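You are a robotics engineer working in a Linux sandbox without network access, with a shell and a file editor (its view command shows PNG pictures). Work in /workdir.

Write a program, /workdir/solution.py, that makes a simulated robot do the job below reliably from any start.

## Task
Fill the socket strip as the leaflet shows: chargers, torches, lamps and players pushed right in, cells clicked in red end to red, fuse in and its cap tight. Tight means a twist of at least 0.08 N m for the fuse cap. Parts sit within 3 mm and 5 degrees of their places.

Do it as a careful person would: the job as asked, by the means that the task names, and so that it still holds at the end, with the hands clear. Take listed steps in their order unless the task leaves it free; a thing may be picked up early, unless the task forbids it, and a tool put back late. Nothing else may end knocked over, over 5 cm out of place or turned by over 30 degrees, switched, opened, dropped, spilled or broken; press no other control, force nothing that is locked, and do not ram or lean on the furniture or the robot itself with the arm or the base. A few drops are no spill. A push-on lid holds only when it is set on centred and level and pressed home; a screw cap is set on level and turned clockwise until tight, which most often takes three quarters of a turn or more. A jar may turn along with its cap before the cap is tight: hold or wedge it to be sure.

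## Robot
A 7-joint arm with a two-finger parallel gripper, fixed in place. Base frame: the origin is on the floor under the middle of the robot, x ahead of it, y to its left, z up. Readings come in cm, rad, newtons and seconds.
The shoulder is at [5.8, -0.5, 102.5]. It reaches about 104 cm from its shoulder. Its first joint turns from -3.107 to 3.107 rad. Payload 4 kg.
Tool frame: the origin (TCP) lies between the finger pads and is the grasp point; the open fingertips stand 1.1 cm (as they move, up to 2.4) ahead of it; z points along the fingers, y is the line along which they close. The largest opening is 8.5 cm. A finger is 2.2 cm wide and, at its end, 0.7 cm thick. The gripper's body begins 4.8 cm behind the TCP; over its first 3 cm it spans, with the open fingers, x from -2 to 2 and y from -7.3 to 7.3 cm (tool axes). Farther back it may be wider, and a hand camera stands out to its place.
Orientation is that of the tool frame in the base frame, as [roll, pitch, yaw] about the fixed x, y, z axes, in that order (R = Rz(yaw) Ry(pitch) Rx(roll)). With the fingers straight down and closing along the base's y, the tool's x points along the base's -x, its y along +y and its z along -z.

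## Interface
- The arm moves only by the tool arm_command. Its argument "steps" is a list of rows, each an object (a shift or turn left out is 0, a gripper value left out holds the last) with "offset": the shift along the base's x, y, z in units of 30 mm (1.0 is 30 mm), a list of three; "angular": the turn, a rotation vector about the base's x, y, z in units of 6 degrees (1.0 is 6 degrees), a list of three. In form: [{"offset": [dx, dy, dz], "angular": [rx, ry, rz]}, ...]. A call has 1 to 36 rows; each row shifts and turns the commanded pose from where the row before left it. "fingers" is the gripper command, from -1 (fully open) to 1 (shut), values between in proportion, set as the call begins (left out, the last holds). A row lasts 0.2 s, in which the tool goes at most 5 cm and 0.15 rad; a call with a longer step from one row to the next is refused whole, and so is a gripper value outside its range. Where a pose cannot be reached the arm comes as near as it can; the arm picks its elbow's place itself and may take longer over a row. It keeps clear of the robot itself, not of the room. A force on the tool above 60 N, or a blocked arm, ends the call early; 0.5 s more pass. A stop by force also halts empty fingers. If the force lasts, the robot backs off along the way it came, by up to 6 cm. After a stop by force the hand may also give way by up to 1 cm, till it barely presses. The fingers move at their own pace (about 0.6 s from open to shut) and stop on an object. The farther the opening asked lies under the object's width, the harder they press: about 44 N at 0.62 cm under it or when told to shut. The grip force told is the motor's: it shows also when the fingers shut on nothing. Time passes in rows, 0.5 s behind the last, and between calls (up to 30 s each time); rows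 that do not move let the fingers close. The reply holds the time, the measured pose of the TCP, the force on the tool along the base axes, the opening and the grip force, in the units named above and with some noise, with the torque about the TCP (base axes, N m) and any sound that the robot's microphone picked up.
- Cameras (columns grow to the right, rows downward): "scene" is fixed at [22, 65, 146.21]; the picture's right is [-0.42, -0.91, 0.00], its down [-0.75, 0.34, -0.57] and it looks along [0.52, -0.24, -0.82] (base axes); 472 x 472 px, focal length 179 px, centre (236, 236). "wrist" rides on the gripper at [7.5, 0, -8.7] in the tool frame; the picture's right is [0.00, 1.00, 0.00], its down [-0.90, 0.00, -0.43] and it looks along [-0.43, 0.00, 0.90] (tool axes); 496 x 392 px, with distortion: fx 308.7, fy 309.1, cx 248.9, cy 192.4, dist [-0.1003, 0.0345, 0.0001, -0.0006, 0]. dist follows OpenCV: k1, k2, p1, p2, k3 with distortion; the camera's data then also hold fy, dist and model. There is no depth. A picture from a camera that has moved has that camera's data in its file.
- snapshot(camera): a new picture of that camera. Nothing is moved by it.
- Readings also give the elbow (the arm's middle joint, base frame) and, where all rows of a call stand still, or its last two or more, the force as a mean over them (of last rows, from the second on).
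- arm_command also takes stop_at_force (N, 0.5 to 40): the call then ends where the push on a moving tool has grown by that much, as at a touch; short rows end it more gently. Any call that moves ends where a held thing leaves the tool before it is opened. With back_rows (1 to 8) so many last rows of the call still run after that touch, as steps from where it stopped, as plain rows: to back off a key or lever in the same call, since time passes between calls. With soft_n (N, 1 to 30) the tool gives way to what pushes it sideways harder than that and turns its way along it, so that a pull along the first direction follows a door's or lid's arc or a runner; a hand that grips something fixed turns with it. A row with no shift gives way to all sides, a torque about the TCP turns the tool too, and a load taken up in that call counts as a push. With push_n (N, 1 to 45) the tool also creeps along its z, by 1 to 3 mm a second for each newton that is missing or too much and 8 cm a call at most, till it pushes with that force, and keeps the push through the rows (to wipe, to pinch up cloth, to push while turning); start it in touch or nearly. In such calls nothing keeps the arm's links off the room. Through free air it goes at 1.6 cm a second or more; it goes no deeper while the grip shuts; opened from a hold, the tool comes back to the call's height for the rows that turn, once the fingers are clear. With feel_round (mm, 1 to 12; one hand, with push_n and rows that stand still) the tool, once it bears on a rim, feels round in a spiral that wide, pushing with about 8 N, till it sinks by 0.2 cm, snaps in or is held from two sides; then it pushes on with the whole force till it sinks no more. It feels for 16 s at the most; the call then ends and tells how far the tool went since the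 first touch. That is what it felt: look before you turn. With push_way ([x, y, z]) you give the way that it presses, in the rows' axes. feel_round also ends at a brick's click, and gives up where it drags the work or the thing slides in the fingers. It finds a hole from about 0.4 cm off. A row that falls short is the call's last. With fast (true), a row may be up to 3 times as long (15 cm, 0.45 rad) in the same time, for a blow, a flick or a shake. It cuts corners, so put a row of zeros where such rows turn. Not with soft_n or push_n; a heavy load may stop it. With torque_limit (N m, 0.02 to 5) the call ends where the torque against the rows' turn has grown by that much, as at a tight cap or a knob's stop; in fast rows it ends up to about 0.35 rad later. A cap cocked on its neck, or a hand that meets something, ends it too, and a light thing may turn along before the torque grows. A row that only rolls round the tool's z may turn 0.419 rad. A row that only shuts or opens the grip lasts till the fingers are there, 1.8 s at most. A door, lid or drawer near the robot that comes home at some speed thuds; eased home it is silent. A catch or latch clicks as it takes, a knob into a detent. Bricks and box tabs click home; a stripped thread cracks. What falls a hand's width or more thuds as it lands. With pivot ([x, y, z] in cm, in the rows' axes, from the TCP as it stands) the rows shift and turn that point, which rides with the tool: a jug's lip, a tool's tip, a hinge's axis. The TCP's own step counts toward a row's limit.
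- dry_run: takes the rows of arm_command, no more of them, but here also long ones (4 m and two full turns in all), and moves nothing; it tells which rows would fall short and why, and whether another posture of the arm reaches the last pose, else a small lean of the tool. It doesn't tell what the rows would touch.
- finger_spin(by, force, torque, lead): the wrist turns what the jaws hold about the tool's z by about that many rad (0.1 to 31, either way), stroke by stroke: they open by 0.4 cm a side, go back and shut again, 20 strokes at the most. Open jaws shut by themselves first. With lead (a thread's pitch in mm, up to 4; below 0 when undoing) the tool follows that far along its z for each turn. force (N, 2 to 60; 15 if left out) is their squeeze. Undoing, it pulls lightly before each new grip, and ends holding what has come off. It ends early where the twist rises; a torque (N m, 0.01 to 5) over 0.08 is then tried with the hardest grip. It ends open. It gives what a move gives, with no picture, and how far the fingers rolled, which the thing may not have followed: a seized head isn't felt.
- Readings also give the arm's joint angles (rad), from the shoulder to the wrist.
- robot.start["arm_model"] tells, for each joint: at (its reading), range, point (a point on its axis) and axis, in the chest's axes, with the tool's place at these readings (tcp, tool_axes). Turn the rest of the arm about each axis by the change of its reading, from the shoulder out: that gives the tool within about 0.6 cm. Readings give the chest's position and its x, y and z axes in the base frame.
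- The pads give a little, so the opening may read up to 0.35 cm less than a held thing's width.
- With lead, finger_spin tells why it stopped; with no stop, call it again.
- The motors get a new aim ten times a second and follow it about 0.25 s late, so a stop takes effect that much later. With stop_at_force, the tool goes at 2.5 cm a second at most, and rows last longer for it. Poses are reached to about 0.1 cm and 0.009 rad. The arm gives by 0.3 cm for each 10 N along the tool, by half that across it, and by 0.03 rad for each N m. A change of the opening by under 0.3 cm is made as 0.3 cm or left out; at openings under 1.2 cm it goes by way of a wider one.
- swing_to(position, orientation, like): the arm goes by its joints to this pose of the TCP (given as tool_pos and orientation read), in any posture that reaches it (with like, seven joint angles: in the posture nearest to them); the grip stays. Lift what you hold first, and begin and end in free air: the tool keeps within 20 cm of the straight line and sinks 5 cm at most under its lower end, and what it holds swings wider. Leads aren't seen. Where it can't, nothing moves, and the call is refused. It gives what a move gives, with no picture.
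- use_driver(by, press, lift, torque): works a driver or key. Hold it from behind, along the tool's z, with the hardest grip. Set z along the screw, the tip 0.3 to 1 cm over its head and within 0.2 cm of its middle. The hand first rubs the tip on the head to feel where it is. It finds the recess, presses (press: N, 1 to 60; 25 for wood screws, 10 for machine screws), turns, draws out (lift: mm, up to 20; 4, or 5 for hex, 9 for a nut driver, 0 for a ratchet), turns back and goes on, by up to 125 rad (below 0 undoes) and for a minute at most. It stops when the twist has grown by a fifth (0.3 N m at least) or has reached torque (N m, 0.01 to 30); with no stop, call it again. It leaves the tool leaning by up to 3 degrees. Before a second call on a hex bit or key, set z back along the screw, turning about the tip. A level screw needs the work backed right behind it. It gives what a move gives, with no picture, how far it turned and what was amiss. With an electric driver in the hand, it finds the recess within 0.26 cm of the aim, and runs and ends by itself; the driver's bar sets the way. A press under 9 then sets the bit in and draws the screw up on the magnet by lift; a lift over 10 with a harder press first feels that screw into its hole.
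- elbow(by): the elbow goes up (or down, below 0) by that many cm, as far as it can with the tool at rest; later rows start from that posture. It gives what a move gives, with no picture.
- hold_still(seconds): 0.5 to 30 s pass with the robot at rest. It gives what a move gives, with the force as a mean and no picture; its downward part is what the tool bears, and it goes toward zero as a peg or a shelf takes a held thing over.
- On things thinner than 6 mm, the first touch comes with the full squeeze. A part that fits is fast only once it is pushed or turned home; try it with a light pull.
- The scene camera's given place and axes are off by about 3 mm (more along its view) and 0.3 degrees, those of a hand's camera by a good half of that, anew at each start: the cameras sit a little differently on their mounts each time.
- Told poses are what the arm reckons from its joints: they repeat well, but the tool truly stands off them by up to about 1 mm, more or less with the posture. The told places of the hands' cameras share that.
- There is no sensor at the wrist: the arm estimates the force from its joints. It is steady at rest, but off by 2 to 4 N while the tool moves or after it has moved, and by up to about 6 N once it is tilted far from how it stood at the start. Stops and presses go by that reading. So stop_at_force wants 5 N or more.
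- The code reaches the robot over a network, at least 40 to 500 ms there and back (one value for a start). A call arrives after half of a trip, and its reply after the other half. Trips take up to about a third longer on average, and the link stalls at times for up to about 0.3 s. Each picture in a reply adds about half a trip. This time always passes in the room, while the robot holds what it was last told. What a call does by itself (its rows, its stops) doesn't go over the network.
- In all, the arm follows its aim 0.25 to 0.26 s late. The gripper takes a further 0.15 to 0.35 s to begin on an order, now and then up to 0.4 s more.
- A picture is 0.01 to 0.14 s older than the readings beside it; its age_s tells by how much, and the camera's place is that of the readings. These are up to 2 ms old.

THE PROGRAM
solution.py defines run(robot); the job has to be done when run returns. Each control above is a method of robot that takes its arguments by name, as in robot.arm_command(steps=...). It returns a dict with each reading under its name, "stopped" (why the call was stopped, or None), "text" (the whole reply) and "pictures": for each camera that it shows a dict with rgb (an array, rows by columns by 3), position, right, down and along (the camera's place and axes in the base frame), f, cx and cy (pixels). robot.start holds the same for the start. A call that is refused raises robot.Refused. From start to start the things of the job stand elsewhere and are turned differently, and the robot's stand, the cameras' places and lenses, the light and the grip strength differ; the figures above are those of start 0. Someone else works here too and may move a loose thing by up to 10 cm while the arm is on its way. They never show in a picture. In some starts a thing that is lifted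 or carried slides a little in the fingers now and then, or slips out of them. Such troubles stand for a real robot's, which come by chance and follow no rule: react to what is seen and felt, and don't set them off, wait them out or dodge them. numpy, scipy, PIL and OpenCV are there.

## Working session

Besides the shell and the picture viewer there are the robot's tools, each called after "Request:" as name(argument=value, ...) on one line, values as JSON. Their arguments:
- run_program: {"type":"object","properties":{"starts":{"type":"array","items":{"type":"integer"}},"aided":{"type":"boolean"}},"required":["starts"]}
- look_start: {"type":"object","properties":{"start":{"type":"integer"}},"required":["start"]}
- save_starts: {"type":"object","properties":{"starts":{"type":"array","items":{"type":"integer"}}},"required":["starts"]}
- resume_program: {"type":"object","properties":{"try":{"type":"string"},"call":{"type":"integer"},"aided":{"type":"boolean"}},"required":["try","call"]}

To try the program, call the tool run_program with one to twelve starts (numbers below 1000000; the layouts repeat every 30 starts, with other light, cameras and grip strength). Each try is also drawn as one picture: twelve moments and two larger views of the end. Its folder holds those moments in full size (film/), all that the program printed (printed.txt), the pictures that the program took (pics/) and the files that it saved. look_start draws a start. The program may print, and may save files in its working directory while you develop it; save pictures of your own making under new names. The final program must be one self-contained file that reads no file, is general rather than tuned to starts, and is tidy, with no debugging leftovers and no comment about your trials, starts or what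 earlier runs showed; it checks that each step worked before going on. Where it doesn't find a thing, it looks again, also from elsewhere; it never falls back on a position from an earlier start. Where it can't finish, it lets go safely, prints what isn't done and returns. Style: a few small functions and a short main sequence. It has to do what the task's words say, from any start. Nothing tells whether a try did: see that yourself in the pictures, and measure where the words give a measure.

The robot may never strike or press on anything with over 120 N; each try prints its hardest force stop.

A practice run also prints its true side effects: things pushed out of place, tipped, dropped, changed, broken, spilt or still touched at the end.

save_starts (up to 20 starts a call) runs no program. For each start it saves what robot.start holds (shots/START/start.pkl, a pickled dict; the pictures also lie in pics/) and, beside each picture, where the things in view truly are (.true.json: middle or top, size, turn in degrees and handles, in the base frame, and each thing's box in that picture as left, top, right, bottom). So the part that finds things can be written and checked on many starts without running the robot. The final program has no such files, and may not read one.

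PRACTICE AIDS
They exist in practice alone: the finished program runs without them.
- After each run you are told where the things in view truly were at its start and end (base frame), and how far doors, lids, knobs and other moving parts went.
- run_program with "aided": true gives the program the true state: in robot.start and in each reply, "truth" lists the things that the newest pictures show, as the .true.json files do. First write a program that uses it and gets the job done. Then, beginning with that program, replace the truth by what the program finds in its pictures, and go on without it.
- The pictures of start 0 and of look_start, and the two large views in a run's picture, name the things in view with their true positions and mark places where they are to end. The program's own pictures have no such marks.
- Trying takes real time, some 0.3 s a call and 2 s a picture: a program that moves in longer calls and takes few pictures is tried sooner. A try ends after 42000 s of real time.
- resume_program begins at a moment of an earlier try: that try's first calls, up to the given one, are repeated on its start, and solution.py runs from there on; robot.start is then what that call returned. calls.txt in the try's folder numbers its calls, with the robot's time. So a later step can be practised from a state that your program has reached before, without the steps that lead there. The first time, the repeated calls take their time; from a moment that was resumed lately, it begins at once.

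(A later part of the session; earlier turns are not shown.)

```bash
cd /workdir && cat src/bb_kinds.py src/c_vision.py
```

```text
SAME, FLIPPED, ROUND = spun(Z, [0]), spun(Z, [0, 180]), spun(Z, np.arange(0, 360, 15))
UPRIGHT, OVERTURNED, ON_X, ON_Y = np.eye(4), spun(X, 180), spun(Y, 90), spun(X, 90)
ACROSS_X, ACROSS_Y, LENGTHWISE = spun(Z, 90), np.eye(4), spun(X, 90)


class Kind:
    """A sort of part.

    twins: the turns that leave it alike. rests: the ways that it may be found. lying: the ways that it may be put
    on the table. seats: where the stands hold it. pinches: (closing direction, height on the part, how far the
    fingertips reach past that, how far the pads may be off to the side, cost). lean: how far the hand may lean
    when it puts the part in. push: the force that clicks it in, if any. entry: within this height of its goal it
    is surely in its hole.
    """

    def __init__(self, shape, colour, twins, rests, lying, seats, pinches, lean, push=0, entry=0.45):
        self.shape, self.colour, self.twins, self.pinches = shape, colour, twins, pinches
        self.lean, self.push, self.entry = lean, push, entry
        self.rests, self.lying = (np.array([raised(p, -apply(p, shape.corners)[:, 2].min()) for p in ways])
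                                  for ways in (rests, lying))
        self.seats = np.reshape(seats, (-1, 4, 4))
        body = next(points for own, points in shape.solids if own == colour)
        self.anchor, self.size = (body.min(0) + body.max(0)) / 2, np.median(np.ptp(body, axis=0))

    @cached_property
    def grasps(self):
        """The tool's poses in the part's frame, the part's width between the pads, and the costs."""
        points, rows = self.shape.surface(0.3), []
        turns = (spun(Y, np.arange(0, 360, 10))[:, None] @ FLIPPED).reshape(-1, 4, 4)
        for (closing, height, bite, slide, cost), deep, aside in product(self.pinches, (1, 0.55, 0.2), (0, -1, 1)):
            for tips in raised(closing, height) @ turns @ pose([aside * slide, 0, deep * bite]):
                x, y, z = apply(inverse(tips), points).T
                firm, width = (round(2 * abs(y[(abs(x) < 1.1 + rim) & (z < rim)]).max(initial=0), 1) for rim in (-0.15, 0.15))
                if width < min(firm + 0.12, 7.7) and z[abs(x) < 2.6].min() > -4.2 - finger_reach(width):
                    rows.append((tips @ pose(-Z * finger_reach(width)), width, cost + 3 * (1 - deep) + 0.7 * abs(aside)))
        return [np.array(column) for column in zip(*rows)]

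    def is_seat(self, place):
        return any(np.allclose(place, seat) for seat in self.seats)

    def levelled(self, at):
        """The same pose; a round part is turned about its axis so that its y lies level."""
        if self.twins is not ROUND:
            return at
        axis = at[:3, 2]
        side = unit(np.cross(Z if abs(axis[2]) < 0.98 else -X, axis))
        return pose(at[:3, 3], np.column_stack([np.cross(side, axis), side, axis]))


def charger_kind(colour):
    sides, middle = [ON_X, ON_Y, inverse(ON_X), inverse(ON_Y)], 1.8 if colour in PORTS else 1.5
    rails = [pose([x, 0, RAIL_TOP]) @ spun(Z, yaw) @ pose([-0.17, 0, 0])
             for x in np.arange(-20, 21, 5) for yaw in (0, 90, 180, 270)]
    pinches = [(ACROSS_Y, middle, 1.0, 1.0, 0), (ACROSS_X, middle, 1.0, 1.0, 0.5)]
    return Kind(SHAPES[colour], colour, SAME, [UPRIGHT] * 3 + [OVERTURNED] + sides, sides, rails, pinches, 25, 48, 1.6)


def gadget_kind(colour):
    shape = SHAPES[colour]
    top, slots = shape.corners[:, 2].max(), [pose([x, SHELF_Y, RACK_TOP]) for x in SLOT_X]
    pinches = [(ACROSS_Y, 3.3, 1.0, 0.65, 0), (ACROSS_Y, top - 1.0, 1.0, 0.65, 1.5), (ACROSS_X, 3.3, 1.0, 0.65, 1.5),
               (ACROSS_X, top - 0.8, 1.0, 0.65, 3), (LENGTHWISE, (top - PLUG) / 2, 0.8, 0.4, 4)]
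    return Kind(shape, colour, FLIPPED, [UPRIGHT, ON_X, ON_X, ON_Y], [ON_X], slots, pinches, 52, 42)


KINDS = {colour: charger_kind(colour) for colour in CHARGER_ORDER}
KINDS |= {colour: gadget_kind(colour) for pair in PORTS.values() for colour in pair}
KINDS["cell"] = Kind(CELL, "red", ROUND, [ON_X], [ON_X],
                     [pose([x, y, 1.87]) @ way for x, y in CRADLES for way in (ON_X, inverse(ON_X))],
                     [(ACROSS_Y, 0, 0.36, 0.3, 0), (LENGTHWISE, 0, 0.5, 0.3, 6)], 25, 35, 0.9)
KINDS["cap"] = Kind(CAP, "black", ROUND, [UPRIGHT, OVERTURNED, ON_X, ON_X], [UPRIGHT, ON_X], [], [(ACROSS_Y, 1.3, 0.7, 0.5, 0)], 25)
KINDS["fuse"] = Kind(FUSE, "steel", ROUND, [UPRIGHT, ON_X], [ON_X], [pose([CUP_X, SHELF_Y, 0.8])],
                     [(ACROSS_Y, 2.0, 0.45, 0.75, 0)], 52)


# ---------------------------------------------------------------- the height map

MAP_CORNER, MAP_SIZE, MAP_STEP = np.array([-50.0, -22.0]), (1050, 540), 0.1
MAP_X, MAP_Y = np.float32(np.indices(MAP_SIZE) * MAP_STEP + MAP_CORNER[:, None, None])


def map_cells(points):
    cells = ((points[..., :2] - np.float32(MAP_CORNER)) / MAP_STEP + 0.5).astype(np.int32)
    return np.clip(cells[..., 0], 0, MAP_SIZE[0] - 1), np.clip(cells[..., 1], 0, MAP_SIZE[1] - 1)


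def pile(heights, shape, at, tones=None):
    """Raises the height map to the top of the shape; notes in 'tones' how bright it is from above."""
    for (colour, corners), planes in zip(shape.solids, np.split(shape.planes @ inverse(at), shape.first[1:])):
        i, j = map_cells(apply(at, corners))
        patch = np.s_[i.min():i.max() + 1, j.min():j.max() + 1]
        x, y = (np.float32(np.mgrid[patch]).T * MAP_STEP + MAP_CORNER).T
        top, bottom = np.full(x.shape, np.inf), np.full(x.shape, -np.inf)
        for a, b, c, d in planes:
            level = -(a * x + b * y + d) / np.copysign(max(abs(c), 1e-4), c)
            np.minimum(top, level, out=top) if not np.signbit(c) else np.maximum(bottom, level, out=bottom)
        higher = (top > bottom) & (top > heights[patch])
        heights[patch][higher] = top[higher]
        if tones is not None:
            tones[patch][higher] = COLOURS[colour][1][0]
    return heights


def padded(heights, margin):
    size = 2 * int(round(margin / MAP_STEP)) + 1
    return cv2.dilate(heights, cv2.getStructuringElement(cv2.MORPH_ELLIPSE, (size, size))) + margin


def in_sight(points, eye, heights):
    """Whether the line from each point to the eye stays over the height map."""
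    line = points[..., None, :] + unit(eye - points)[..., None, :] * np.geomspace(0.3, 12, 20)[:, None]
    return (line[..., 2] + 0.1 > heights[map_cells(line)]).all(-1)


# ---------------------------------------------------------------- seeing

# A colour has a spread, and runs from its lit to its shaded tint. A tint is (brightness, red over green,
# green over blue), in logarithms and relative to the white of the strip. Steel also mirrors any other tint.
COLOURS = {
    "white": (0.05, (0.15, -0.02, -0.04), (-0.6, 0.06, 0.15)),
    "grey": (0.05, (-0.3, -0.04, -0.08), (-1.15, 0.08, 0.22)),
    "black": (0.06, (-1.0, -0.04, -0.08), (-2.1, 0.15, 0.3)),
    "hole": (0.1, (-1.15, 0.0, 0.0), (-2.2, 0.16, 0.3)),
    "void": (0.15, (-2.4, 0.1, 0.2), (-2.8, 0.05, 0.1)),
    "steel": (0.09, (0.1, -0.06, -0.12), (-0.85, 0.15, 0.25)),
    "brass": (0.16, (-0.45, 0.2, 0.85), (-1.4, 0.3, 1.0)),
    "brown": (0.06, (-0.45, 0.2, 0.22), (-1.4, 0.3, 0.5)),
    "teal": (0.14, (-0.5, -0.6, -0.09), (-1.1, -0.65, 0.05), (-1.9, -0.8, 0.15)),
    "purple": (0.11, (-0.5, 0.18, -0.5), (-1.2, 0.3, -0.48), (-1.9, 0.48, -0.7)),
    "red": (0.12, (-0.4, 0.65, -0.08), (-0.85, 1.02, 0.1), (-1.6, 0.78, 0.3)),
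    "green": (0.12, (-0.4, -0.45, 0.25), (-0.85, -0.68, 0.5), (-1.6, -0.3, 0.62)),
    "blue": (0.1, (-0.55, -0.35, -0.68), (-1.4, -0.1, -0.15)),
    "pink": (0.09, (-0.1, 0.48, -0.32), (-1.05, 0.57, 0.06)),
    "orange": (0.11, (-0.4, 0.57, 0.68), (-1.3, 0.66, 0.8)),
    "yellow": (0.12, (-0.2, 0.13, 0.7), (-0.8, 0.21, 1.55), (-1.5, 0.28, 1.05)),
    "wood": (0.06, (-0.2, 0.08, 0.15), (-1.6, 0.16, 0.35)),
    "table": (0.05, (-0.4, 0.1, 0.08), (-1.8, 0.16, 0.2)),
    "shadow": (0.08, (-1.3, 0.2, 0.5), (-1.9, 0.32, 1.0)),
    "wall": (0.07, (-0.35, 0.2, 0.7), (-1.0, 0.25, 0.85))}
TINT_CORNER, TINT_STEP, TINT_SIZE = np.array([-2.8, -1.3, -1.1]), np.array([0.1, 0.03, 0.05]), (36, 92, 64)
DIRECTIONS = sphere(260)
SKIN_POINTS, EDGE_POINTS, BORDER = 64, 72, 24
BONUS, BEYOND = 1.2, 0.6


def colour_table():
    """For each colour and each tint: how sure it is that the tint is this colour and not the background."""
    tints, likeness = np.indices(TINT_SIZE).reshape(3, -1).T * TINT_STEP + TINT_CORNER, {}
    for name, (scatter, *course) in COLOURS.items():
        scale = np.array([0.25, scatter, 1.7 * scatter])
        course = np.linspace(course[:-1], course[1:], 30).reshape(-1, 3)
        likeness[name] = (1 + KDTree(course / scale).query(tints / scale)[0] ** 2 / 8) ** -5
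    background = 0.03 + 0.7 * likeness["table"] + 0.4 * likeness["wood"] + 0.5 * (likeness["wall"] + likeness["shadow"])
    return np.float32([np.maximum(own / (own + background), 0.5 * (name == "steel")) for name, own in likeness.items()])


COLOUR_TABLE = colour_table()


def colour_numbers(shape):
    return np.array([list(COLOURS).index(colour) for colour, _ in shape.solids])


class View:
    """A picture without its lens distortion. Its camera's 'pose' is in the bench frame."""

    def __init__(self, picture):
        rows, columns = picture["rgb"].shape[:2]
        lens = np.array([[picture["f"], 0, picture["cx"]], [0, picture.get("fy", picture["f"]), picture["cy"]], [0, 0, 1]])
        self.lens = lens + np.outer([BORDER, BORDER, 0], Z)
        x, y = cv2.initUndistortRectifyMap(lens, np.array(picture.get("dist", [0] * 5), float), None, self.lens,
                                           (columns + 2 * BORDER, rows + 2 * BORDER), cv2.CV_32FC1)
        self.rgb = cv2.remap(np.float32(picture["rgb"]), x, y, cv2.INTER_CUBIC, borderMode=cv2.BORDER_REPLICATE).clip(0)
        self.free = np.uint8((x > 2) & (y > 2) & (x < columns - 3) & (y < rows - 3))
        self.free[[0, -1]] = self.free[:, [0, -1]] = 0
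        axes = np.column_stack([picture["right"], picture["down"], picture["along"]])
        self.pose = self.told = pose(picture["position"], Rotation.from_matrix(axes).as_matrix())

    def balance(self, white):
        logs = np.log(cv2.GaussianBlur(self.rgb, (0, 0), 0.6) / np.float32(white) + 0.04)
        tints = logs @ np.float32([[1 / 3, 1, 0], [1 / 3, -1, 1], [1 / 3, 0, -1]])
        cells = np.round((tints - TINT_CORNER) / TINT_STEP).astype(int)
        self.codes = np.ravel_multi_index(np.moveaxis(cells, -1, 0), TINT_SIZE, mode="clip").astype(np.int32)
        self.tints = tints * np.float32([1, 1, 0.7])
        self.roots = np.sqrt(self.rgb / np.float32(white))

    def cover(self, shape, at, margin):
        """Marks what the shape hides, and a margin of pixels round it, as not free."""
        for solid in (apply(inverse(self.pose) @ at, points) for _, points in shape.solids):
            rays = (solid / np.maximum(solid[:, 2:], 0.5)) @ self.lens.T
            rim = cv2.convexHull(np.int32(rays[:, :2].round()))
            cv2.fillConvexPoly(self.free, rim, 0)
            cv2.polylines(self.free, [rim], True, 0, 2 * margin)

    def project(self, points):
        rays = apply(np.float32(self.lens @ inverse(self.pose)[:3]), points)
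        return rays[..., :2] / np.maximum(rays[..., 2:], 1e-3)

    def pixels(self, spots):
        """Indices into the flattened picture; spots outside it fall on its rim, which is never free."""
        rows, columns = self.free.shape
        return (np.clip(spots[..., 1] + 0.5, 0, rows - 1).astype(np.int32) * columns
                + np.clip(spots[..., 0] + 0.5, 0, columns - 1).astype(np.int32))

    def shows(self, points):
        return self.free.take(self.pixels(self.project(points))) > 0


@lru_cache(maxsize=None)
def template(shape, direction):
    """What the shape shows from one of the DIRECTIONS: skin and edge points, the edges' sides, the colours, and
    which edges are on its outline."""
    eye = shape.middle + DIRECTIONS[direction] * 25
    skin, facing, skin_solid = shape.faces(eye)
    edge, _, side, edge_solid = shape.outline(eye)
    i, j = spread(facing, SKIN_POINTS)[0], spread(np.ones(len(edge)), EDGE_POINTS)[0]
    sides = np.vstack([0 * skin[i], -side[j], side[j]])
    colours = colour_numbers(shape)[np.concatenate([skin_solid[i], edge_solid[j]])]
    outermost = ~shape.hides(2 * (edge[j] + 0.1 * side[j]) - eye, eye)
    return np.float32(np.vstack([skin[i], edge[j], edge[j]])), np.float32(sides), colours, outermost


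def agreement(shape, poses, views, step=0.13, heights=None):
    """From 0 to 1 for each pose: the shape's colours are where they should be, and change across its edges."""
    sums, counts, edges = np.zeros((2, len(poses))), np.zeros((2, len(poses))), np.s_[:, SKIN_POINTS:]
    for view in views:
        eyes = np.einsum("nji,nj->ni", poses[:, :3, :3], view.pose[:3, 3] - poses[:, :3, 3]) - shape.middle
        used, which = np.unique((np.float32(eyes) @ np.float32(DIRECTIONS.T)).argmax(1), return_inverse=True)
        points, sides, colours, outermost = (np.array(column) for column in zip(*(template(shape, d) for d in used)))
        points = apply(np.float32(poses), (points + step * sides)[which])
        pixels = view.pixels(view.project(points))
        inner, outer = pixels[:, :-EDGE_POINTS], pixels[:, -EDGE_POINTS:]
        match = COLOUR_TABLE[colours[which], view.codes.take(inner)]
        tints = view.tints.reshape(-1, 3)
        contrast = tints.take(inner[edges], 0) - tints.take(outer, 0)
        contrast = np.einsum("nmk,nmk->nm", contrast, contrast)
        beyond = COLOUR_TABLE[colours[which][edges], view.codes.take(outer)] * outermost[which]
        match[edges] = (0.25 + 0.75 * match[edges]) * (1 - BEYOND * beyond ** 2) * contrast / (contrast + 0.04)
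        weight = view.free.take(inner) * (20 / np.linalg.norm(eyes, axis=1, keepdims=True))
        if heights is not None:
            weight *= in_sight(points[:, :-EDGE_POINTS], view.pose[:3, 3], heights)
        sums += np.add.reduceat(match * weight, [0, SKIN_POINTS], axis=1).T
        counts += np.add.reduceat(weight, [0, SKIN_POINTS], axis=1).T
    return np.sqrt(((sums + 2) / (counts + 10)).prod(0))


def edge_misses(shape, at, view, reach, heights):
    """The shape's edges against the nearest edges in the picture: for each point its place, the pixels
    that it should move, and the pixels that it moves by for each cm along the bench's axes."""
    eye = view.pose[:3, 3]
    points, along, side, solid = shape.outline(apply(inverse(at), eye))
    points, along, side = apply(at, points), along @ at[:3, :3].T, side @ at[:3, :3].T
    spots = view.project(points)
    across = unit(view.project(points + 0.01 * along) - spots)[:, ::-1] * [1, -1]
    gain = np.stack([((view.project(points + 0.01 * axis) - spots) * across).sum(1) * 100 for axis in (X, Y, Z)], 1)
    outward = np.sign((gain * side).sum(1, keepdims=True))
    steps = np.arange(-reach - 2, reach + 2.01, 0.25)
    lines = np.float32(spots[:, None] + (across * outward)[:, None] * steps[:, None])
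    pixels = view.pixels(lines)
    keep = view.free.take(pixels).all(1) & (True if heights is None else in_sight(points, eye, heights))
    if not keep.any():
        return np.zeros((0, 3)), np.zeros(0), np.zeros((0, 3))
    profile = cv2.remap(view.roots, lines[keep], None, cv2.INTER_CUBIC)
    slope = np.linalg.norm(profile[:, 4:] - profile[:, :-4], axis=2)
    before, here, after = slope[:, 5:-7], slope[:, 6:-6], slope[:, 7:-5]
    own = COLOUR_TABLE[colour_numbers(shape)[solid[keep], None], view.codes.take(pixels[keep])]
    polarity = 0.3 + own[:, :-16] * (1 - 0.5 * own[:, 16:])
    merit = ((here >= before) & (here >= after) & (here > 0.025)) * np.minimum(here, 0.15) * polarity
    best = np.arange(len(merit)), (merit * np.exp(-0.5 * (steps[8:-8] / reach) ** 2)).argmax(1)
    bend = np.maximum(2 * here[best] - before[best] - after[best], 1e-6)
    misses = steps[8:-8][best[1]] + 0.125 * (after[best] - before[best]) / bend
    found = merit[best] > 0
    return points[keep][found], misses[found], (gain * outward)[keep][found]


def twist_rows(points, gain, centre):
    return np.hstack([gain, np.cross(points - centre, gain)])


def robust_solve(rows, misses, scale, stiffness, drift):
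    """The change that fits most of the misses, held back by a prior from which we have already drifted."""
    change = np.zeros(rows.shape[1])
    for width in (3 * scale, 2 * scale, scale, scale, scale):
        weighted = rows.T / (1 + ((misses - rows @ change) / width) ** 2) ** 2 / (1 + scale ** 2)
        change = np.linalg.solve(weighted @ rows + stiffness, weighted @ misses - stiffness @ drift)
    return change


def leeway(shift, degrees, axes=np.eye(3)):
    """The stiffness of a prior that leaves so much play along and about the axes."""
    both = np.kron(np.eye(2), axes)
    return both @ np.diag(np.concatenate([np.ones(3) * shift, np.ones(3) * degrees * DEG]) ** -2.0) @ both.T


def refine(shape, at, views, stiffness, heights=None, reaches=(4, 3, 2, 1.5)):
    """The pose nearby at which the shape's edges lie on those in the pictures."""
    drift = np.zeros(6)
    for reach in reaches:
        points, misses, gain = map(np.concatenate, zip(*(edge_misses(shape, at, v, reach, heights) for v in views)))
        change = robust_solve(twist_rows(points, gain, apply(at, shape.middle)), misses, 0.4 * reach, stiffness, drift)
        at, drift = nudged(at, shape.middle, change), drift + change
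    return at


def distinct(shape, poses, scores, count, apart):
    """The best of the poses, no two of them with all corners nearer to each other than 'apart'."""
    probes, chosen, scores = apply(poses, shape.middle + np.diag(np.ptp(shape.corners, axis=0) / 2)), [], scores.copy()
    while len(chosen) < count and scores.max() > 0:
        chosen.append(scores.argmax())
        scores[np.linalg.norm(probes - probes[chosen[-1]], axis=2).max(1) < apart] = 0
    return poses[chosen]


def climb(shape, poses, views, play, rng, axes=np.eye(3)):
    """Moves each pose by shrinking random steps to where it agrees best with the pictures."""
    blur = min(0.35, 0.3 * np.ptp(shape.corners, axis=0).min())
    for share in np.geomspace(1, 0.2, 8):
        changes = rng.normal(size=(len(poses), 40, 6)) * play * share @ np.kron(np.eye(2), axes.T)
        changes[:, 0] = 0
        tries = nudged(poses[:, None], shape.middle, changes).reshape(-1, 4, 4)
        scores = agreement(shape, tries, views, max(0.13, blur * share ** 0.6)).reshape(len(poses), -1)
        weights = np.exp((scores - scores.max(1, keepdims=True)) / (0.3 * scores.std(1, keepdims=True) + 1e-6))
        poses = nudged(poses, shape.middle, np.einsum("nm,nmk->nk", weights / weights.sum(1, keepdims=True), changes))
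    return poses


def coloured_spots(colour, size, views, heights, count):
    """Places over the height map round which all views show the colour."""
    grid = np.float32(np.moveaxis(np.mgrid[WALL_X:50:0.7, TABLE_FRONT:19:0.7, 0.8:12:1.2], 0, -1))
    total, seen = np.zeros(grid.shape[:3]), np.full(grid.shape[:3], 0.3)
    for view in views:
        match = COLOUR_TABLE[list(COLOURS).index(colour)].take(view.codes)
        blur = 0.3 * size * view.lens[0, 0] / view.pose[2, 3]
        match = cv2.GaussianBlur(match, (0, 0), blur) - 0.6 * cv2.GaussianBlur(match, (0, 0), 2.5 * blur)
        pixels = view.pixels(view.project(grid))
        total += match.take(pixels) * view.free.take(pixels)
        seen += view.free.take(pixels)
    over = grid[..., 2] - padded(heights, 0.3)[map_cells(grid)]
    scores, spots = total / seen * ((over > 0) & (over < 7)), []
    while len(spots) < count and scores.max() > 0.06:
        spots.append(grid[np.unravel_index(scores.argmax(), scores.shape)])
        scores[np.linalg.norm(grid[..., :2] - spots[-1][:2], axis=-1) < 1 + 0.7 * size] = 0
    return spots


def at_rest(shape, poses, heights, ground):
    """From 0 to 1 for each pose: the shape neither floats over the ground nor is sunk in the heights."""
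    points = apply(np.float32(poses), np.float32(shape.surface(shape.radius / 3)))
    cells = map_cells(points)
    floating = (points[..., 2] - ground[cells]).min(1).clip(0)
    return np.exp(-floating / 3) * (points[..., 2] > heights[cells] - 0.3).mean(1)


def settled(shape, at, heights):
    """The pose into which the shape sinks and tips under its weight."""
    ground = cv2.erode(heights, np.ones((5, 5))) - 5 * (MAP_Y < TABLE_FRONT)
    for _ in range(3):
        points = apply(at, shape.surface(shape.radius / 10))
        rises = twist_rows(points, np.tile(Z, (len(points), 1)), apply(at, shape.middle))[:, 2:5]
        gaps = points[:, 2] - ground[map_cells(points)]
        near = (gaps > -0.7) & (gaps < 2)
        change = linprog([1, 0, 0], -rises[near], gaps[near], bounds=[(-1, 2), (-0.15, 0.15), (-0.15, 0.15)]).x
        at = nudged(at, shape.middle, np.array([0, 0, *change, 0]))
    return at


def laid(shape, at, views, heights):
    """The pose nearby at which the shape both rests and has its edges on those in the pictures."""
    for reaches in ((4, 3), (2, 1.5)):
        at = refine(shape, settled(shape, at, heights), views, leeway(np.array([0.3, 0.3, 0.01]), np.array([0.2, 0.2, 8])), heights, reaches)
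    return at


def nearest_views(views, point):
    return sorted((v for v in views if v.shows(point)), key=lambda v: np.linalg.norm(v.pose[:3, 3] - point))[:3]


def search(kind, spots, views, heights, rng):
    """Resting poses near the spots that agree with the pictures, each behind its agreement."""
    shape, seeds, ground, results = kind.shape, [], padded(heights, 0.5), []
    for spot in spots:
        near = nearest_views(views, spot)
        poses = spun(Z, rng.uniform(0, 360, 1500)) @ kind.rests[rng.integers(len(kind.rests), size=1500)]
        poses[:, :2, 3] += spot[:2] - apply(poses, kind.anchor)[:, :2] + rng.normal(size=(1500, 2)) * (0.2 + 0.15 * kind.size)
        poses[:, 2, 3] += rng.uniform(0, 1.2, 1500) + rng.choice([0, 0, max(ground[map_cells(spot)] - 1.2, 0)], 1500)
        scores = agreement(shape, poses, near, 0.35) * at_rest(shape, poses, heights, ground)
        seeds.append((scores.max(), distinct(shape, poses, scores, 10, 0.5 * shape.radius), near))
    for first, poses, near in sorted(seeds, key=lambda seed: -seed[0])[:3]:
        if len(poses) and all(first > 0.6 * score for score, _ in results):
            poses = climb(shape, poses, near, np.array([0.4, 0.4, 0.4, 0.16, 0.16, 0.2]), rng)
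            poses = distinct(shape, poses, agreement(shape, poses, near, heights=heights), 4, 0.5)
            poses = np.array([refine(shape, at, near, leeway(0.3, 8), heights) for at in poses])
            for trust, poses in ((1, poses), (BONUS, np.array([laid(shape, at, near, heights) for at in poses[:2]]))):
                results += zip(trust * agreement(shape, poses, near, heights=heights) * at_rest(shape, poses, heights, ground), poses)
    return results


def locate(kind, likely, views, heights, rng):
    """The part's pose and its agreement with the pictures; of the likely poses, less is asked."""
    shape = kind.shape
    results = search(kind, coloured_spots(kind.colour, kind.size, views, heights, 6), views, heights, rng)
    for at in likely:
        near = nearest_views(views, apply(at, shape.middle))
        if near and agreement(shape, at[None], near, 0.3, heights)[0] > 0.3:
            at = refine(shape, at, near, leeway(0.06, 1), heights)
            results.append((1.3 * agreement(shape, at[None], near, heights=heights)[0], at))
    return max(results, key=lambda result: result[0], default=(0, None))
```

```bash
cd /workdir && cat src/cb_bench.py src/d_arm.py
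```

```text
# ---------------------------------------------------------------- finding the bench

@lru_cache(maxsize=None)
def bench_pattern(spacing):
    """Points on and round the strip and the stands, and how bright they are."""
    heights, tones = np.zeros(MAP_SIZE, np.float32), np.full(MAP_SIZE, -1.0, np.float32)
    for shape in (STANDS, STRIP):
        pile(heights, shape, np.eye(4), tones)
    points = np.moveaxis(np.mgrid[-33:35:spacing, -14.6:17:spacing, 0:1], 0, -1).reshape(-1, 3)
    points = points[abs(points[:, 1]) > 2.5]
    points[:, 2] = padded(heights, 0.2)[map_cells(points)] - 0.2
    return np.float32(points), cv2.GaussianBlur(tones, (0, 0), 0.4 * spacing / MAP_STEP)[map_cells(points)]


def bench_likeness(benches, view, spacing):
    """How well the brightness in the picture follows the bench's pattern, for each pose of the bench."""
    points, tones = bench_pattern(spacing)
    blur = 0.4 * spacing * view.lens[0, 0] / (view.pose[2, 3] - TABLE_HEIGHT)
    light, scores = cv2.GaussianBlur(np.sqrt(view.rgb[..., 2]), (0, 0), blur), []
    light -= 0.8 * cv2.GaussianBlur(light, (0, 0), blur * 12 / spacing)
    for chunk in np.array_split(np.float32(benches), len(benches) // 1000 + 1):
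        pixels = view.pixels(view.project(apply(chunk, points)))
        free = np.float32(view.free.take(pixels))
        seen, wanted = ((values - (values * free).sum(1, keepdims=True) / (free.sum(1, keepdims=True) + 1e-6)) * free
                        for values in (light.take(pixels), tones))
        scores.append((seen * wanted).mean(1) / np.sqrt((seen ** 2).mean(1) + 0.1) / tones.std())
    return np.concatenate(scores)


def likely_bench(view, rng):
    """Where the view, posed in the base frame, looks most like a bench that faces the robot, and how much."""
    around, away, askew = np.mgrid[-180:180:2.5, 35:85:2.0, -48:49:6.0].reshape(3, -1)
    benches = spun(Z, around) @ pose(np.outer(away, Y) + TABLE_HEIGHT * Z) @ spun(Z, askew)
    scores = bench_likeness(benches, view, 2.0)
    for play, spacing in ((1.3, 1.5), (1.0, 1.0), (0.5, 1.0), (0.2, 0.5), (0.08, 0.5)):
        changes = nudged(np.eye(4), np.zeros(3), rng.normal(size=(20, 40, 6)) * play * [3, 0.8, 0, 0, 0, 0.025])
        benches = (benches[np.argsort(-scores)[:20], None] @ changes).reshape(-1, 4, 4)
        scores = bench_likeness(benches, view, spacing)
    return benches[scores.argmax()], scores.max()


def strip_white(view):
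    points = np.moveaxis(np.mgrid[-18:22:0.5, STRIP_Y - 1.5:STRIP_Y + 2.5:0.5, STRIP_TOP:5], 0, -1).reshape(-1, 3)
    return np.median(view.rgb.reshape(-1, 3)[view.pixels(view.project(points[view.shows(points)]))], axis=0)


def calibrated(views, bench, mount):
    """The bench's pose and the camera's true seat on its mount that bring the strip's edges onto those in the
    views, and the share of the edges that then fit."""
    stiffness, drift = np.zeros((12, 12)), np.zeros(12)
    stiffness[:6, :6], stiffness[6:, 6:] = leeway(np.array([1, 1, 0.002]), np.array([0.02, 0.02, 2])), leeway(0.2, 0.3)
    for reach in (8, 6, 4, 3, 2, 1.5, 1.5):
        rows, misses = [], []
        for view in views:
            view.pose = inverse(bench) @ view.told @ mount
            points, miss, gain = edge_misses(STRIP if reach > 3 else STRIP_MARKS, np.eye(4), view, reach, None)
            own = twist_rows(points, gain, view.pose[:3, 3]) @ np.kron(np.eye(2), view.pose[:3, :3])
            rows.append(np.hstack([twist_rows(points, gain, np.zeros(3)), -own]))
            misses.append(miss)
        change = robust_solve(np.vstack(rows), np.concatenate(misses), 0.4 * reach, stiffness, drift)
        bench, mount = (p @ nudged(np.eye(4), np.zeros(3), c) for p, c in ((bench, change[:6]), (mount, change[6:])))
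        drift += change
    for view in views:
        view.pose = inverse(bench) @ view.told @ mount
    return bench, mount, (abs(np.concatenate(misses)) < 0.6).mean()


# ---------------------------------------------------------------- the arm

DOWN, OPEN, TOUCH, DEEPER = spun(X, 180), 8.5, 6, 0.06
TAPS = np.array([(0.25, 0), (-0.25, 0), (0, 0)] + sorted(
    [(0.125 * i, 0.2 * j) for i, j in product(range(-6, 7), range(-2, 3)) if (i + j) % 2 == 0 and (j or abs(i) > 2)],
    key=lambda offset: np.hypot(offset[0], 1.7 * offset[1]))[:26])


def heading(tools):
    """The yaw in degrees of a tool that points more or less down."""
    return np.degrees(np.arctan2(tools[..., 1, 0] + tools[..., 0, 1], tools[..., 0, 0] - tools[..., 1, 1]))


class Linkage:
    """The arm's joints, in the base frame."""

    def __init__(self, start):
        model = start["arm_model"]
        chest = pose(start["chest position"], np.array(start["chest axes"]).T)
        points, self.range = apply(chest, [*model["point"], model["tcp"]]), np.array(model["range"])
        self.shoulder = np.append(points[0, :2], points[1, 2])
        chain = [self.shoulder, points[3], points[5], points[7]]
        self.upper, self.lower, self.hand = np.linalg.norm(np.diff(chain, axis=0), axis=1)

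    def to_wrist(self, tools):
        """From the shoulder to the wrist's centre."""
        return tools[..., :3, 3] - self.hand * tools[..., :3, 2] - self.shoulder

    def within_reach(self, tools):
        """The poses, drawn level toward the shoulder as far as they are out of reach."""
        wrist, longest = self.to_wrist(tools), abs(self.upper + self.lower * np.exp(0.22j))
        excess = np.linalg.norm(wrist[..., :2], axis=-1, keepdims=True) - np.sqrt(longest ** 2 - wrist[..., 2:] ** 2)
        return pose(-unit(wrist * [1, 1, 0]) * excess.clip(0)) @ tools

    def roll(self, tools):
        """In degrees: the arm's direction, and how far the hand is turned from it."""
        x, y, _ = np.moveaxis(self.to_wrist(tools), -1, 0)
        direction = np.degrees(np.arctan2(y, x))
        return direction, (heading(tools) - direction + 180) % 360 - 180

    def postures(self, tools):
        """The elbow-up joint angles for tool poses, and how many rad they keep from their limits."""
        x, y, z = np.moveaxis(self.to_wrist(tools), -1, 0)
        span = np.sqrt(x * x + y * y + z * z)
        elbow = np.arccos(np.clip((span ** 2 - self.upper ** 2 - self.lower ** 2) / (2 * self.upper * self.lower), -1, 1))
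        lift = np.arctan2(np.hypot(x, y), z) - np.arctan2(self.lower * np.sin(elbow), self.upper + self.lower * np.cos(elbow))
        swing = np.arctan2(y, x)
        wrist = (spun(Y, -(lift + elbow) / DEG) @ spun(Z, -swing / DEG) @ tools @ spun(Z, 180))[..., :3, :3]
        joints = np.stack([swing, lift, 0 * lift, elbow, -np.arctan2(wrist[..., 1, 2], wrist[..., 0, 2]),
                           np.arccos(np.clip(wrist[..., 2, 2], -1, 1)), -np.arctan2(wrist[..., 2, 1], -wrist[..., 2, 0])], axis=-1)
        slack = np.minimum(joints - self.range[:, 0], self.range[:, 1] - joints)
        slack[..., 3] = np.minimum(slack[..., 3], elbow - 0.25)
        return joints, slack.min(-1)


def between(start, goal, step):
    """Evenly spaced poses that lead from one pose to another, the first left out."""
    shift, twist = goal[:3, 3] - start[:3, 3], turn_vector(goal[:3, :3] @ start[:3, :3].T)
    count = int(np.ceil(max(np.linalg.norm(shift) / step, np.linalg.norm(twist) / 0.12, 1)))
    shares = np.arange(1, count + 1)[:, None] / count
    return pose(start[:3, 3] + shares * shift, turn(shares * twist) @ start[:3, :3])


class Setback(Exception):
    """A step did not go as planned."""


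class Arm:
    """Moves the tool. Its poses are in the bench frame."""

    def __init__(self, robot):
        self.robot, self.reply, self.link = robot, robot.start, Linkage(robot.start)
        self.bench, self.commanded, self.heard = np.eye(4), self.told(), ""

    def told(self):
        return pose(self.reply["tool_pos"], Rotation.from_euler("xyz", self.reply["orientation"]).as_matrix())

    @property
    def tool(self):
        return inverse(self.bench) @ self.told()

    @property
    def aim(self):
        return inverse(self.bench) @ self.commanded

    @property
    def width(self):
        return self.reply["width"]

    @property
    def out_of_reach(self):
        return any("reach" in key for key in self.reply) or "reach" in str(self.reply["stopped"])

    def within_reach(self, tools):
        return inverse(self.bench) @ self.link.within_reach(self.bench @ tools)

    def call(self, control, goal, **arguments):
        """Runs one of the robot's controls; tells whether the tool got to the goal, a pose in the base frame."""
        try:
            self.reply = control(**arguments)
        except self.robot.Refused as refusal:
            raise Setback(f"the robot refused a move ({refusal})") from None
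        self.heard += str(self.reply.get("heard", ""))
        there = goal is not None and not self.reply["stopped"] and not self.out_of_reach
        self.commanded = goal if there else self.told()
        return there

    def follow(self, poses, **options):
        """Leads the tool through the poses; tells whether it got to the last."""
        for part in np.array_split(self.link.within_reach(self.bench @ poses), (len(poses) + 35) // 36):
            path = np.concatenate([self.commanded[None], part])
            twists = turn_vector(path[1:, :3, :3] @ np.swapaxes(path[:-1, :3, :3], 1, 2))
            rows = [{"offset": (shift / 3).tolist(), "angular": (twist / DEG / 6).tolist()}
                    for shift, twist in zip(np.diff(path[:, :3, 3], axis=0), twists)]
            if not self.call(self.robot.arm_command, part[-1], steps=rows, **options):
                return False
        return True

    def move(self, goal, step=2.5, **options):
        return self.follow(between(self.aim, goal, step), **options)

    def travel(self, poses):
        """Like follow, through free air; on the way the elbow is raised whenever it has drifted down."""
        for part in np.array_split(poses, (len(poses) + 19) // 20):
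            if not self.follow(part):
                return False
            if abs(self.reply["joint angles"][2]) > 0.75:
                self.call(self.robot.elbow, None, by=30)
                self.move(part[-1])
        return True

    def swing(self, goal):
        goal = self.link.within_reach(self.bench @ goal)
        return self.call(self.robot.swing_to, goal, position=goal[:3, 3].tolist(), like=self.link.postures(goal)[0].tolist(),
                         orientation=Rotation.from_matrix(goal[:3, :3]).as_euler("xyz").tolist())

    def grip(self, width):
        self.follow(self.aim[None], fingers=float(np.clip(1 - 2 * width / OPEN, -1, 1)))

    def lower(self, goal, gently):
        """Goes straight to the goal and stops at a touch. Before the slow last stretch it corrects its aim."""
        back = (self.aim - goal)[:3, 3]
        near = pose(unit(back) * np.clip(np.linalg.norm(back) - 0.7, 0, gently)) @ goal
        if not self.follow(np.concatenate([between(self.aim, near, 0.5), [near]]), stop_at_force=TOUCH):
            return False
        self.commanded = self.told()
        return self.follow(np.concatenate([between(self.aim, near, 0.5), between(near, goal, 0.17)]), stop_at_force=TOUCH)

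    def tap(self, touch):
        """Lifts, goes over the pose and presses lightly past it; gives the height at which the tool is held up."""
        over = raised(touch, 0.6)
        self.follow(np.array([raised(self.aim, over[2, 3] - self.aim[2, 3])] * 2 + [over] * 2))
        self.move(raised(touch, -0.5), 0.3)
        return self.tool[2, 3]

    def seek(self, goal):
        """From a touch over the goal, taps round about till one spot lets the held part in deeper, and stays there."""
        across = unit(np.cross(goal[:3, 1], Z))
        touches = pose(TAPS @ [across, np.cross(Z, across)]) @ raised(goal, self.tool[2, 3] - goal[2, 3])
        heights = []
        for touch in touches:
            heights.append(self.tap(touch))
            if len(heights) > 2 and min(heights) < np.sort(heights)[-2:].mean() - DEEPER:
                break
        if heights[-1] > min(heights) + DEEPER / 2:
            self.tap(touches[np.argmin(heights)])

    def feel_round(self):
        """Lets the robot feel, with a light push, for the rim that the held part fits over."""
        self.call(self.robot.arm_command, None, steps=[{}] * 3, push_n=8, feel_round=4, push_way=[0, 0, -1])

    def press(self, force):
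        """Pushes straight down, ever harder up to the force or a click, and eases off again."""
        for _ in range(16):
            push = self.reply["ft_force"][2]
            if "snap" in self.heard or push > force or not self.move(raised(self.aim, -0.5 if push < force - 15 else -0.25), 0.17):
                break
        self.move(raised(self.aim, self.tool[2, 3] - self.aim[2, 3]), 0.5)
```

```bash
cd /workdir && cat src/e_plan.py; cat dev/ptest.py; cat dev/layouts.py
```

```text
# ---------------------------------------------------------------- planning

GAP, EXTRA_MOVE, STROKE = 0.35, 7, 6
FURNITURE = pile(pile(np.zeros(MAP_SIZE, np.float32), STANDS, np.eye(4)), STRIP, np.eye(4))
KEEP_OUT = np.float32(np.maximum(2 * (MAP_Y - LEAFLET_Y), 1.9 * (MAP_X > NEIGHBOURS_X)))
HAND = np.float32(np.vstack([WRIST.surface(2.0)] + [fingers(width).surface(1.3) for width in (0.6, 4.5, OPEN)]))
HAND_HULL = HAND[ConvexHull(HAND).vertices]
VIEW_TURNS = np.array([spun(Z, yaw) @ spun(X, roll) @ spun(Y, pitch) @ DOWN for yaw, roll, pitch
                       in product(range(0, 360, 15), range(-40, 41, 10), range(-40, 41, 10))])


@lru_cache(maxsize=None)
def hand_points(width):
    """Points on the fingers as they close on a part of this width, and on the rest of the hand."""
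    shut, apart = fingers(width), fingers(width + 2 * GAP)
    ends, base = np.vstack([shut.surface(0.6), apart.surface(0.45)]), finger_reach(width) - 3.6
    rest = apart.surface(1.0)
    return np.float32(ends[ends[:, 2] > base]), np.float32(np.vstack([rest[rest[:, 2] < base], WRIST.surface(1.6)]))


def room(tools, points, *maps):
    """For each height map and each pose of the tool: how far the points that it carries stay over the map."""
    rows = [np.zeros((len(maps), 0))]
    for first in range(0, len(tools), 200):
        carried = apply(np.float32(tools[first:first + 200]), points)
        cells = np.ravel_multi_index(map_cells(carried), MAP_SIZE)
        rows.append([(carried[..., 2] - heights.take(cells)).min(1) for heights in maps])
    return np.hstack(rows)


def way_out(tool):
    """The direction nearest to straight up in which the fingers can leave a part."""
    return unit(Z - tool[:3, 1] * tool[2, 1])


def hover(tool, way, points, heights):
    """The first pose from the tool's along the way at which the points are well clear."""
    poses = pose(np.outer(np.arange(2, 22, 0.5), way)) @ tool
    return poses[np.argmax(room(poses, points, padded(heights, 1.3))[0] > 0)]


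def wall_room(tools):
    return tools[:, 0, 3] + (tools[:, 0, :3] @ HAND_HULL.T).min(1) - WALL_X


def posture_costs(arm, tools):
    """Infinite out of reach, at the wall, or where the wrist would flip; rising near those limits."""
    (joints, slack), (_, roll) = arm.link.postures(arm.bench @ tools), arm.link.roll(arm.bench @ tools)
    sideways, bend, spin = joints[:, 4:].T
    costs = 8 * (0.25 - slack).clip(0) + (spin / 1.8) ** 2 + 0.5 * sideways ** 2 + 10 * (0.45 - bend).clip(0)
    wrist_free = (abs(sideways) < 2) & (bend > 0.22) & (abs(spin) < 2.8) & (abs(spin - roll * DEG) < 3)
    return np.where((slack > 0.02) & wrist_free & (wall_room(tools) > 0), costs, np.inf)


class Planner:
    """Weighs the ways of taking a part and putting it down among the obstacles."""

    def __init__(self, arm, kind, heights, holding=False):
        self.arm, self.kind, self.heights, self.leniency = arm, kind, heights, 7 * holding
        self.maps = [padded(heights, margin) for margin in ((0, 0.2, 0.3, 1.3) if holding else (0.08, 0.25, 0.5, 1.3))]

    def costs(self, tools, widths, lean):
        """The cost of each pose of the hand round a part; infinite where it leans too far, is out of reach or collides."""
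        leans, slants = np.degrees(np.arccos(-tools[:, 2, 2].clip(-1, 1))), np.degrees(np.arcsin(abs(tools[:, 2, 1]).clip(0, 1)))
        costs = np.where((leans < lean + self.leniency) & (slants < 33 + self.leniency), 5 * (leans / lean) ** 2 + (slants / 15) ** 2, np.inf)
        i = np.flatnonzero(costs < np.inf)
        costs[i] += np.maximum(posture_costs(self.arm, tools[i]), posture_costs(self.arm, raised(tools[i], 7)))
        for width in np.unique(widths):
            for points, maps, penalties in zip(hand_points(width), (self.maps[:3], self.maps[2:]), ((np.inf, 3, 1), (np.inf, 1.5))):
                i = np.flatnonzero((costs < np.inf) & (widths == width))
                costs[i] += np.where(room(tools[i], points, *maps).T < 0, penalties, 0).sum(1)
        return costs

    def holds(self, at, grasps, widths, final):
        """The tool's poses and their costs, by twin and by grasp, for the part at a pose."""
        tools = at @ self.kind.twins[:, None] @ grasps
        costs = self.costs(tools.reshape(-1, 4, 4), np.tile(widths, len(tools)), self.kind.lean if final else 63)
        costs = costs.reshape(tools.shape[:2])
        if final and self.kind is KINDS["cap"]:
            costs = np.max([np.roll(costs, step, 0) for step in range(STROKE + 1)], 0)
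        return tools, costs

    def free_seats(self):
        loose = padded(np.float32(self.heights > FURNITURE), 0.6) - 0.6
        points = np.float32(self.kind.shape.surface(0.7))
        return [seat for seat in self.kind.seats if not loose[map_cells(apply(seat, points))].any()]

    def table_places(self, rests):
        """Poses on the bare table, at the spots that are farthest from everything else."""
        bare = (self.heights == 0) & (MAP_Y > TABLE_FRONT + 0.5) & (MAP_X > WALL_X + 2)
        space = cv2.distanceTransform(np.uint8(bare), cv2.DIST_L2, 5) * MAP_STEP
        left, places, shape = space * (MAP_Y < 10), [], self.kind.shape
        for _ in range(10):
            x, y = MAP_X.flat[left.argmax()], MAP_Y.flat[left.argmax()]
            left[np.hypot(MAP_X - x, MAP_Y - y) < 5] = 0
            for yaw, rest in product(range(0, 360, 45), rests):
                at = pose([x, y, 0]) @ spun(Z, yaw) @ pose(-apply(rest, shape.middle) * [1, 1, 0]) @ rest
                if space[map_cells(apply(at, shape.surface(0.7)))].min() > 1.0:
                    places.append(at)
        return places

    def way_station(self, at, in_hand, width):
        """Where to put a held part down for a new grasp: in a seat, on the table, or at last just as it is held."""
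        as_held = raised(at, -apply(at, self.kind.shape.corners)[:, 2].min())
        for places in (self.free_seats(), self.table_places(self.kind.lying), self.table_places([as_held])):
            costs = [self.holds(place, inverse(in_hand)[None], [width], False)[1].min() for place in places]
            if min(costs, default=np.inf) < np.inf:
                return places[np.argmin(costs)]
        raise Setback("there is no room to put it down")

    def first_move(self, at, goal, whim):
        """The tool's pose and the part's width at the grasp, and where to put the part: at its goal or, if no one
        grasp serves for that, at a place on the way. 'whim' draws extra costs, so that a retry may differ."""
        grasps, widths, own = self.kind.grasps
        tools, taking = self.holds(at, grasps, widths, False)
        own = own + whim(len(own))
        onward, places = self.holds(goal, grasps, widths, True)[1].min(0), np.tile(goal, (len(own), 1, 1))
        taking, tools = taking.min(0) + own, tools[taking.argmin(0), np.arange(len(own))]
        for layer, stages in enumerate((self.free_seats, lambda: self.table_places(self.kind.lying))):
            if (taking + onward).min() < taking.min() + EXTRA_MOVE * (layer + 1.5) or taking.min() == np.inf:
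                break
            stages = [(stage, self.holds(stage, grasps, widths, False)[1].min(0)) for stage in stages()]
            for _ in range(layer + 1):
                for stage, costs, rest in [(stage, costs, (costs + own + onward).min()) for stage, costs in stages]:
                    total = costs + rest + EXTRA_MOVE + whim(1)
                    places[total < onward], onward = stage, np.minimum(total, onward)
        best = (taking + onward).argmin()
        if taking[best] + onward[best] == np.inf:
            raise Setback("there is no way to take it")
        return tools[best], widths[best], places[best]


def vantage(arm, points, distance, wanted, heights, screens, other):
    """The tool's pose from which the camera sees the points best: about as far off and as turned as wanted, and not
    along the same line as the other view."""
    target, shares = points.mean(0), np.array([1, 1.2, 1.45])
    tools = pose(target) @ VIEW_TURNS @ pose(-apply(CAMERA, np.outer(shares * distance, Z)))[:, None]
    costs = ((swing_angle(tools, wanted) / 25) ** 2 + 6 * (shares[:, None] - 1)).ravel()
    tools = tools.reshape(-1, 4, 4)
    eyes = (tools @ CAMERA)[:, :3, 3]
    costs += posture_costs(arm, tools)
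    if other is not None:
        costs += ((35 - angle(eyes - target, other.pose[:3, 3] - target)).clip(0) / 8) ** 2
    i = np.argsort(costs)[:500]
    hidden = 1 - in_sight(points, eyes[i, None], screens).mean(1)
    costs = np.where(room(tools[i], HAND, padded(heights, 1.8))[0] > 0, costs[i] + 12 * hidden, np.inf)
    if costs.min() == np.inf:
        raise Setback("there is no place to look from")
    return tools[i[costs.argmin()]]


def glide(arm, goal):
    """Poses from the tool's to the goal, both included. The hand turns the way that its wrist allows, and it leans
    less on the way if the wrist would else come straight."""
    ends = np.array([arm.aim, goal])
    yaws = heading(ends)
    leans = turn_vector((ends @ inverse(spun(Z, yaws) @ DOWN))[:, :3, :3])
    yaws[1] = yaws[0] + np.diff(arm.link.roll(arm.bench @ ends)).sum()
    twist = np.ptp(yaws) * DEG + np.linalg.norm(leans[1] - leans[0])
    count = int(max(np.linalg.norm((goal - arm.aim)[:3, 3]) / 2, twist / 0.11)) + 2
    for righting in (0, 0.5, 1):
        tilts = np.linspace(*leans, count) * (1 - righting * np.sin(np.linspace(0, np.pi, count)))[:, None]
        path = pose(np.linspace(*ends[:, :3, 3], count), turn(tilts)) @ spun(Z, np.linspace(*yaws, count)) @ DOWN
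        sideways, bend = arm.link.postures(arm.bench @ path)[0][:, 4:6].T
        if abs(sideways).max() < 2.2 and bend.min() > min(0.4, *bend[[0, -1]] - 0.05):
            break
    return path


def ridge(needs):
    """The lowest profile over the needs and their neighbours that rises once and falls once."""
    needs = maximum_filter1d(needs.clip(0), 3)
    return np.minimum(np.maximum.accumulate(needs), np.maximum.accumulate(needs[::-1])[::-1])


def route(arm, goal, points, heights):
    """Poses that lead the tool to the goal: off the wall, within reach, and no higher than clears everything."""
    path, clear = glide(arm, goal), padded(heights, 1.25)
    for _ in range(3):
        path[:, 0, 3] += ridge(-wall_room(path))
        path = arm.within_reach(path)
        path[:, 2, 3] += ridge(-room(path, points, clear)[0])
    return np.concatenate([between(a, b, 2.6) for a, b in zip([arm.aim, *path], [*path, goal]) if not np.allclose(a, b)] + [[goal]])
exec(open('/workdir/dev/layouts.py').read().split("if __name__")[0])
from multiprocessing import Pool
def layout(i,flip):
    B,T=things(i); steps=leaflet(); c=Workcell(Fake(i),[p for s in steps for p in s]); c.arm.bench=B; c.unknown_height=0
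    cells=[v for n,v in T.items() if 'rech' in n]
    for p in c.parts:
        k=p.kind; mid=k.shape.middle
        if p.name=='fuse': p.pose=k.seats[0]; continue
        if p.name.startswith('cell'): p.pose=k.levelled(k.seats[2*int(p.name[-1])-2+flip]); p.home=p.pose; continue
        ce,t,y=next(v for n,v in T.items() if n.startswith('fuse cap' if p.name=='fuse cap' else p.name.split()[0]))
        if 'torch' in p.name and t>45: R=spun(Z,y+180*(1-flip))@spun(Y,t)
        elif t>45: R=spun(Z,y)@spun(X,t*(1-2*flip))
        else: R=spun(Z,y)@spun(X,t*(1-2*flip))
        p.pose=k.levelled(pose(ce)@R@pose(-mid))
    return c,steps
def desc(at): return "l%.0f/s%.0f"%(angle(at[:3,2],-Z),abs(90-angle(at[:3,1],Z)))
def sim(a):
    i,flip,pat=a; c,steps=layout(i,flip); out=[]
    for step in steps:
        for p in sorted(step,key=Part.toppled):
            goal=c.goals(p)[0]; s=''; top=p.toppled() and 'cell' not in p.name
            if re.search(pat,p.name) and (top or not flip):
                for n in range(5):
                    try: tool,w,place=Planner(c.arm,p.kind,c.obstacles(p)).first_move(p.pose,goal,np.zeros)
                    except Setback as e:
                        s+=' NOWAY'; near=sorted([o for o in c.parts if not o.done and o is not p],key=lambda o:np.linalg.norm(o.middle-p.middle))[:3]
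                        for k in (1,2,3):
                            try: Planner(c.arm,p.kind,c.obstacles(p,*near[:k])).first_move(p.pose,goal,np.zeros); s+='(ok without %s)'%[o.name for o in near[:k]]; break
                            except Setback: pass
                        break
                    s+=' %s w%.1f>'%(desc(tool),w)
                    if np.allclose(place,goal): s+='G'; break
                    s+='seat' if p.kind.is_seat(place) else 'tab(%.0f,%.0f)'%tuple(place[:2,3]); p.pose=p.kind.levelled(place)
                if top or s.count('>')>1 or 'NO' in s: out.append(p.name.split()[0 if p.name!='fuse cap' else 1]+':'+s)
            p.pose,p.done=goal,True
    return '%d%s '%(i,'ab'[flip])+' | '.join(out)
import re
if __name__=='__main__':
    ids=eval(sys.argv[2]) if len(sys.argv)>2 else range(30)
    with Pool(2) as pl:
        for r in pl.imap(sim,[(i,f,sys.argv[1]) for i in ids for f in (0,1)]): print(r,flush=True)
exec(open('/workdir/dev/lib.py').read())
class Fake:
    def __init__(s,i): s.start=pickle.load(open(f'/workdir/shots/{i}/start.pkl','rb'))
def things(i):
    T={}; B=true_bench(i); yaw0=np.degrees(np.arctan2(B[1,0],B[0,0]))
    for f in glob.glob(f'/workdir/shots/{i}/pics/*.true.json'):
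        for t in json.load(open(f))['things']:
            if 'tilt' in t: T[t['name']+(str(np.round(t['centre'])) if 'rechargeable' in t['name'] else '')]=(apply(inverse(B),t['centre']),t['tilt'],(t['yaw']-yaw0+180)%360-180)
    return B,T
if __name__=='__main__':
  for i in range(30):
    B,T=things(i); r=apply(inverse(B),[5.8,0,73.])
    print(i,'robot %.0f,%.0f'%tuple(r[:2]),'n%d'%len(T),' '.join('%s(%.1f,%.1f,%.1f t%d y%.0f)'%(n.split()[0] if 'cap' not in n else 'cap',*c,t,y) for n,(c,t,y) in T.items() if t>3 and 'rechargeable' not in n))
```

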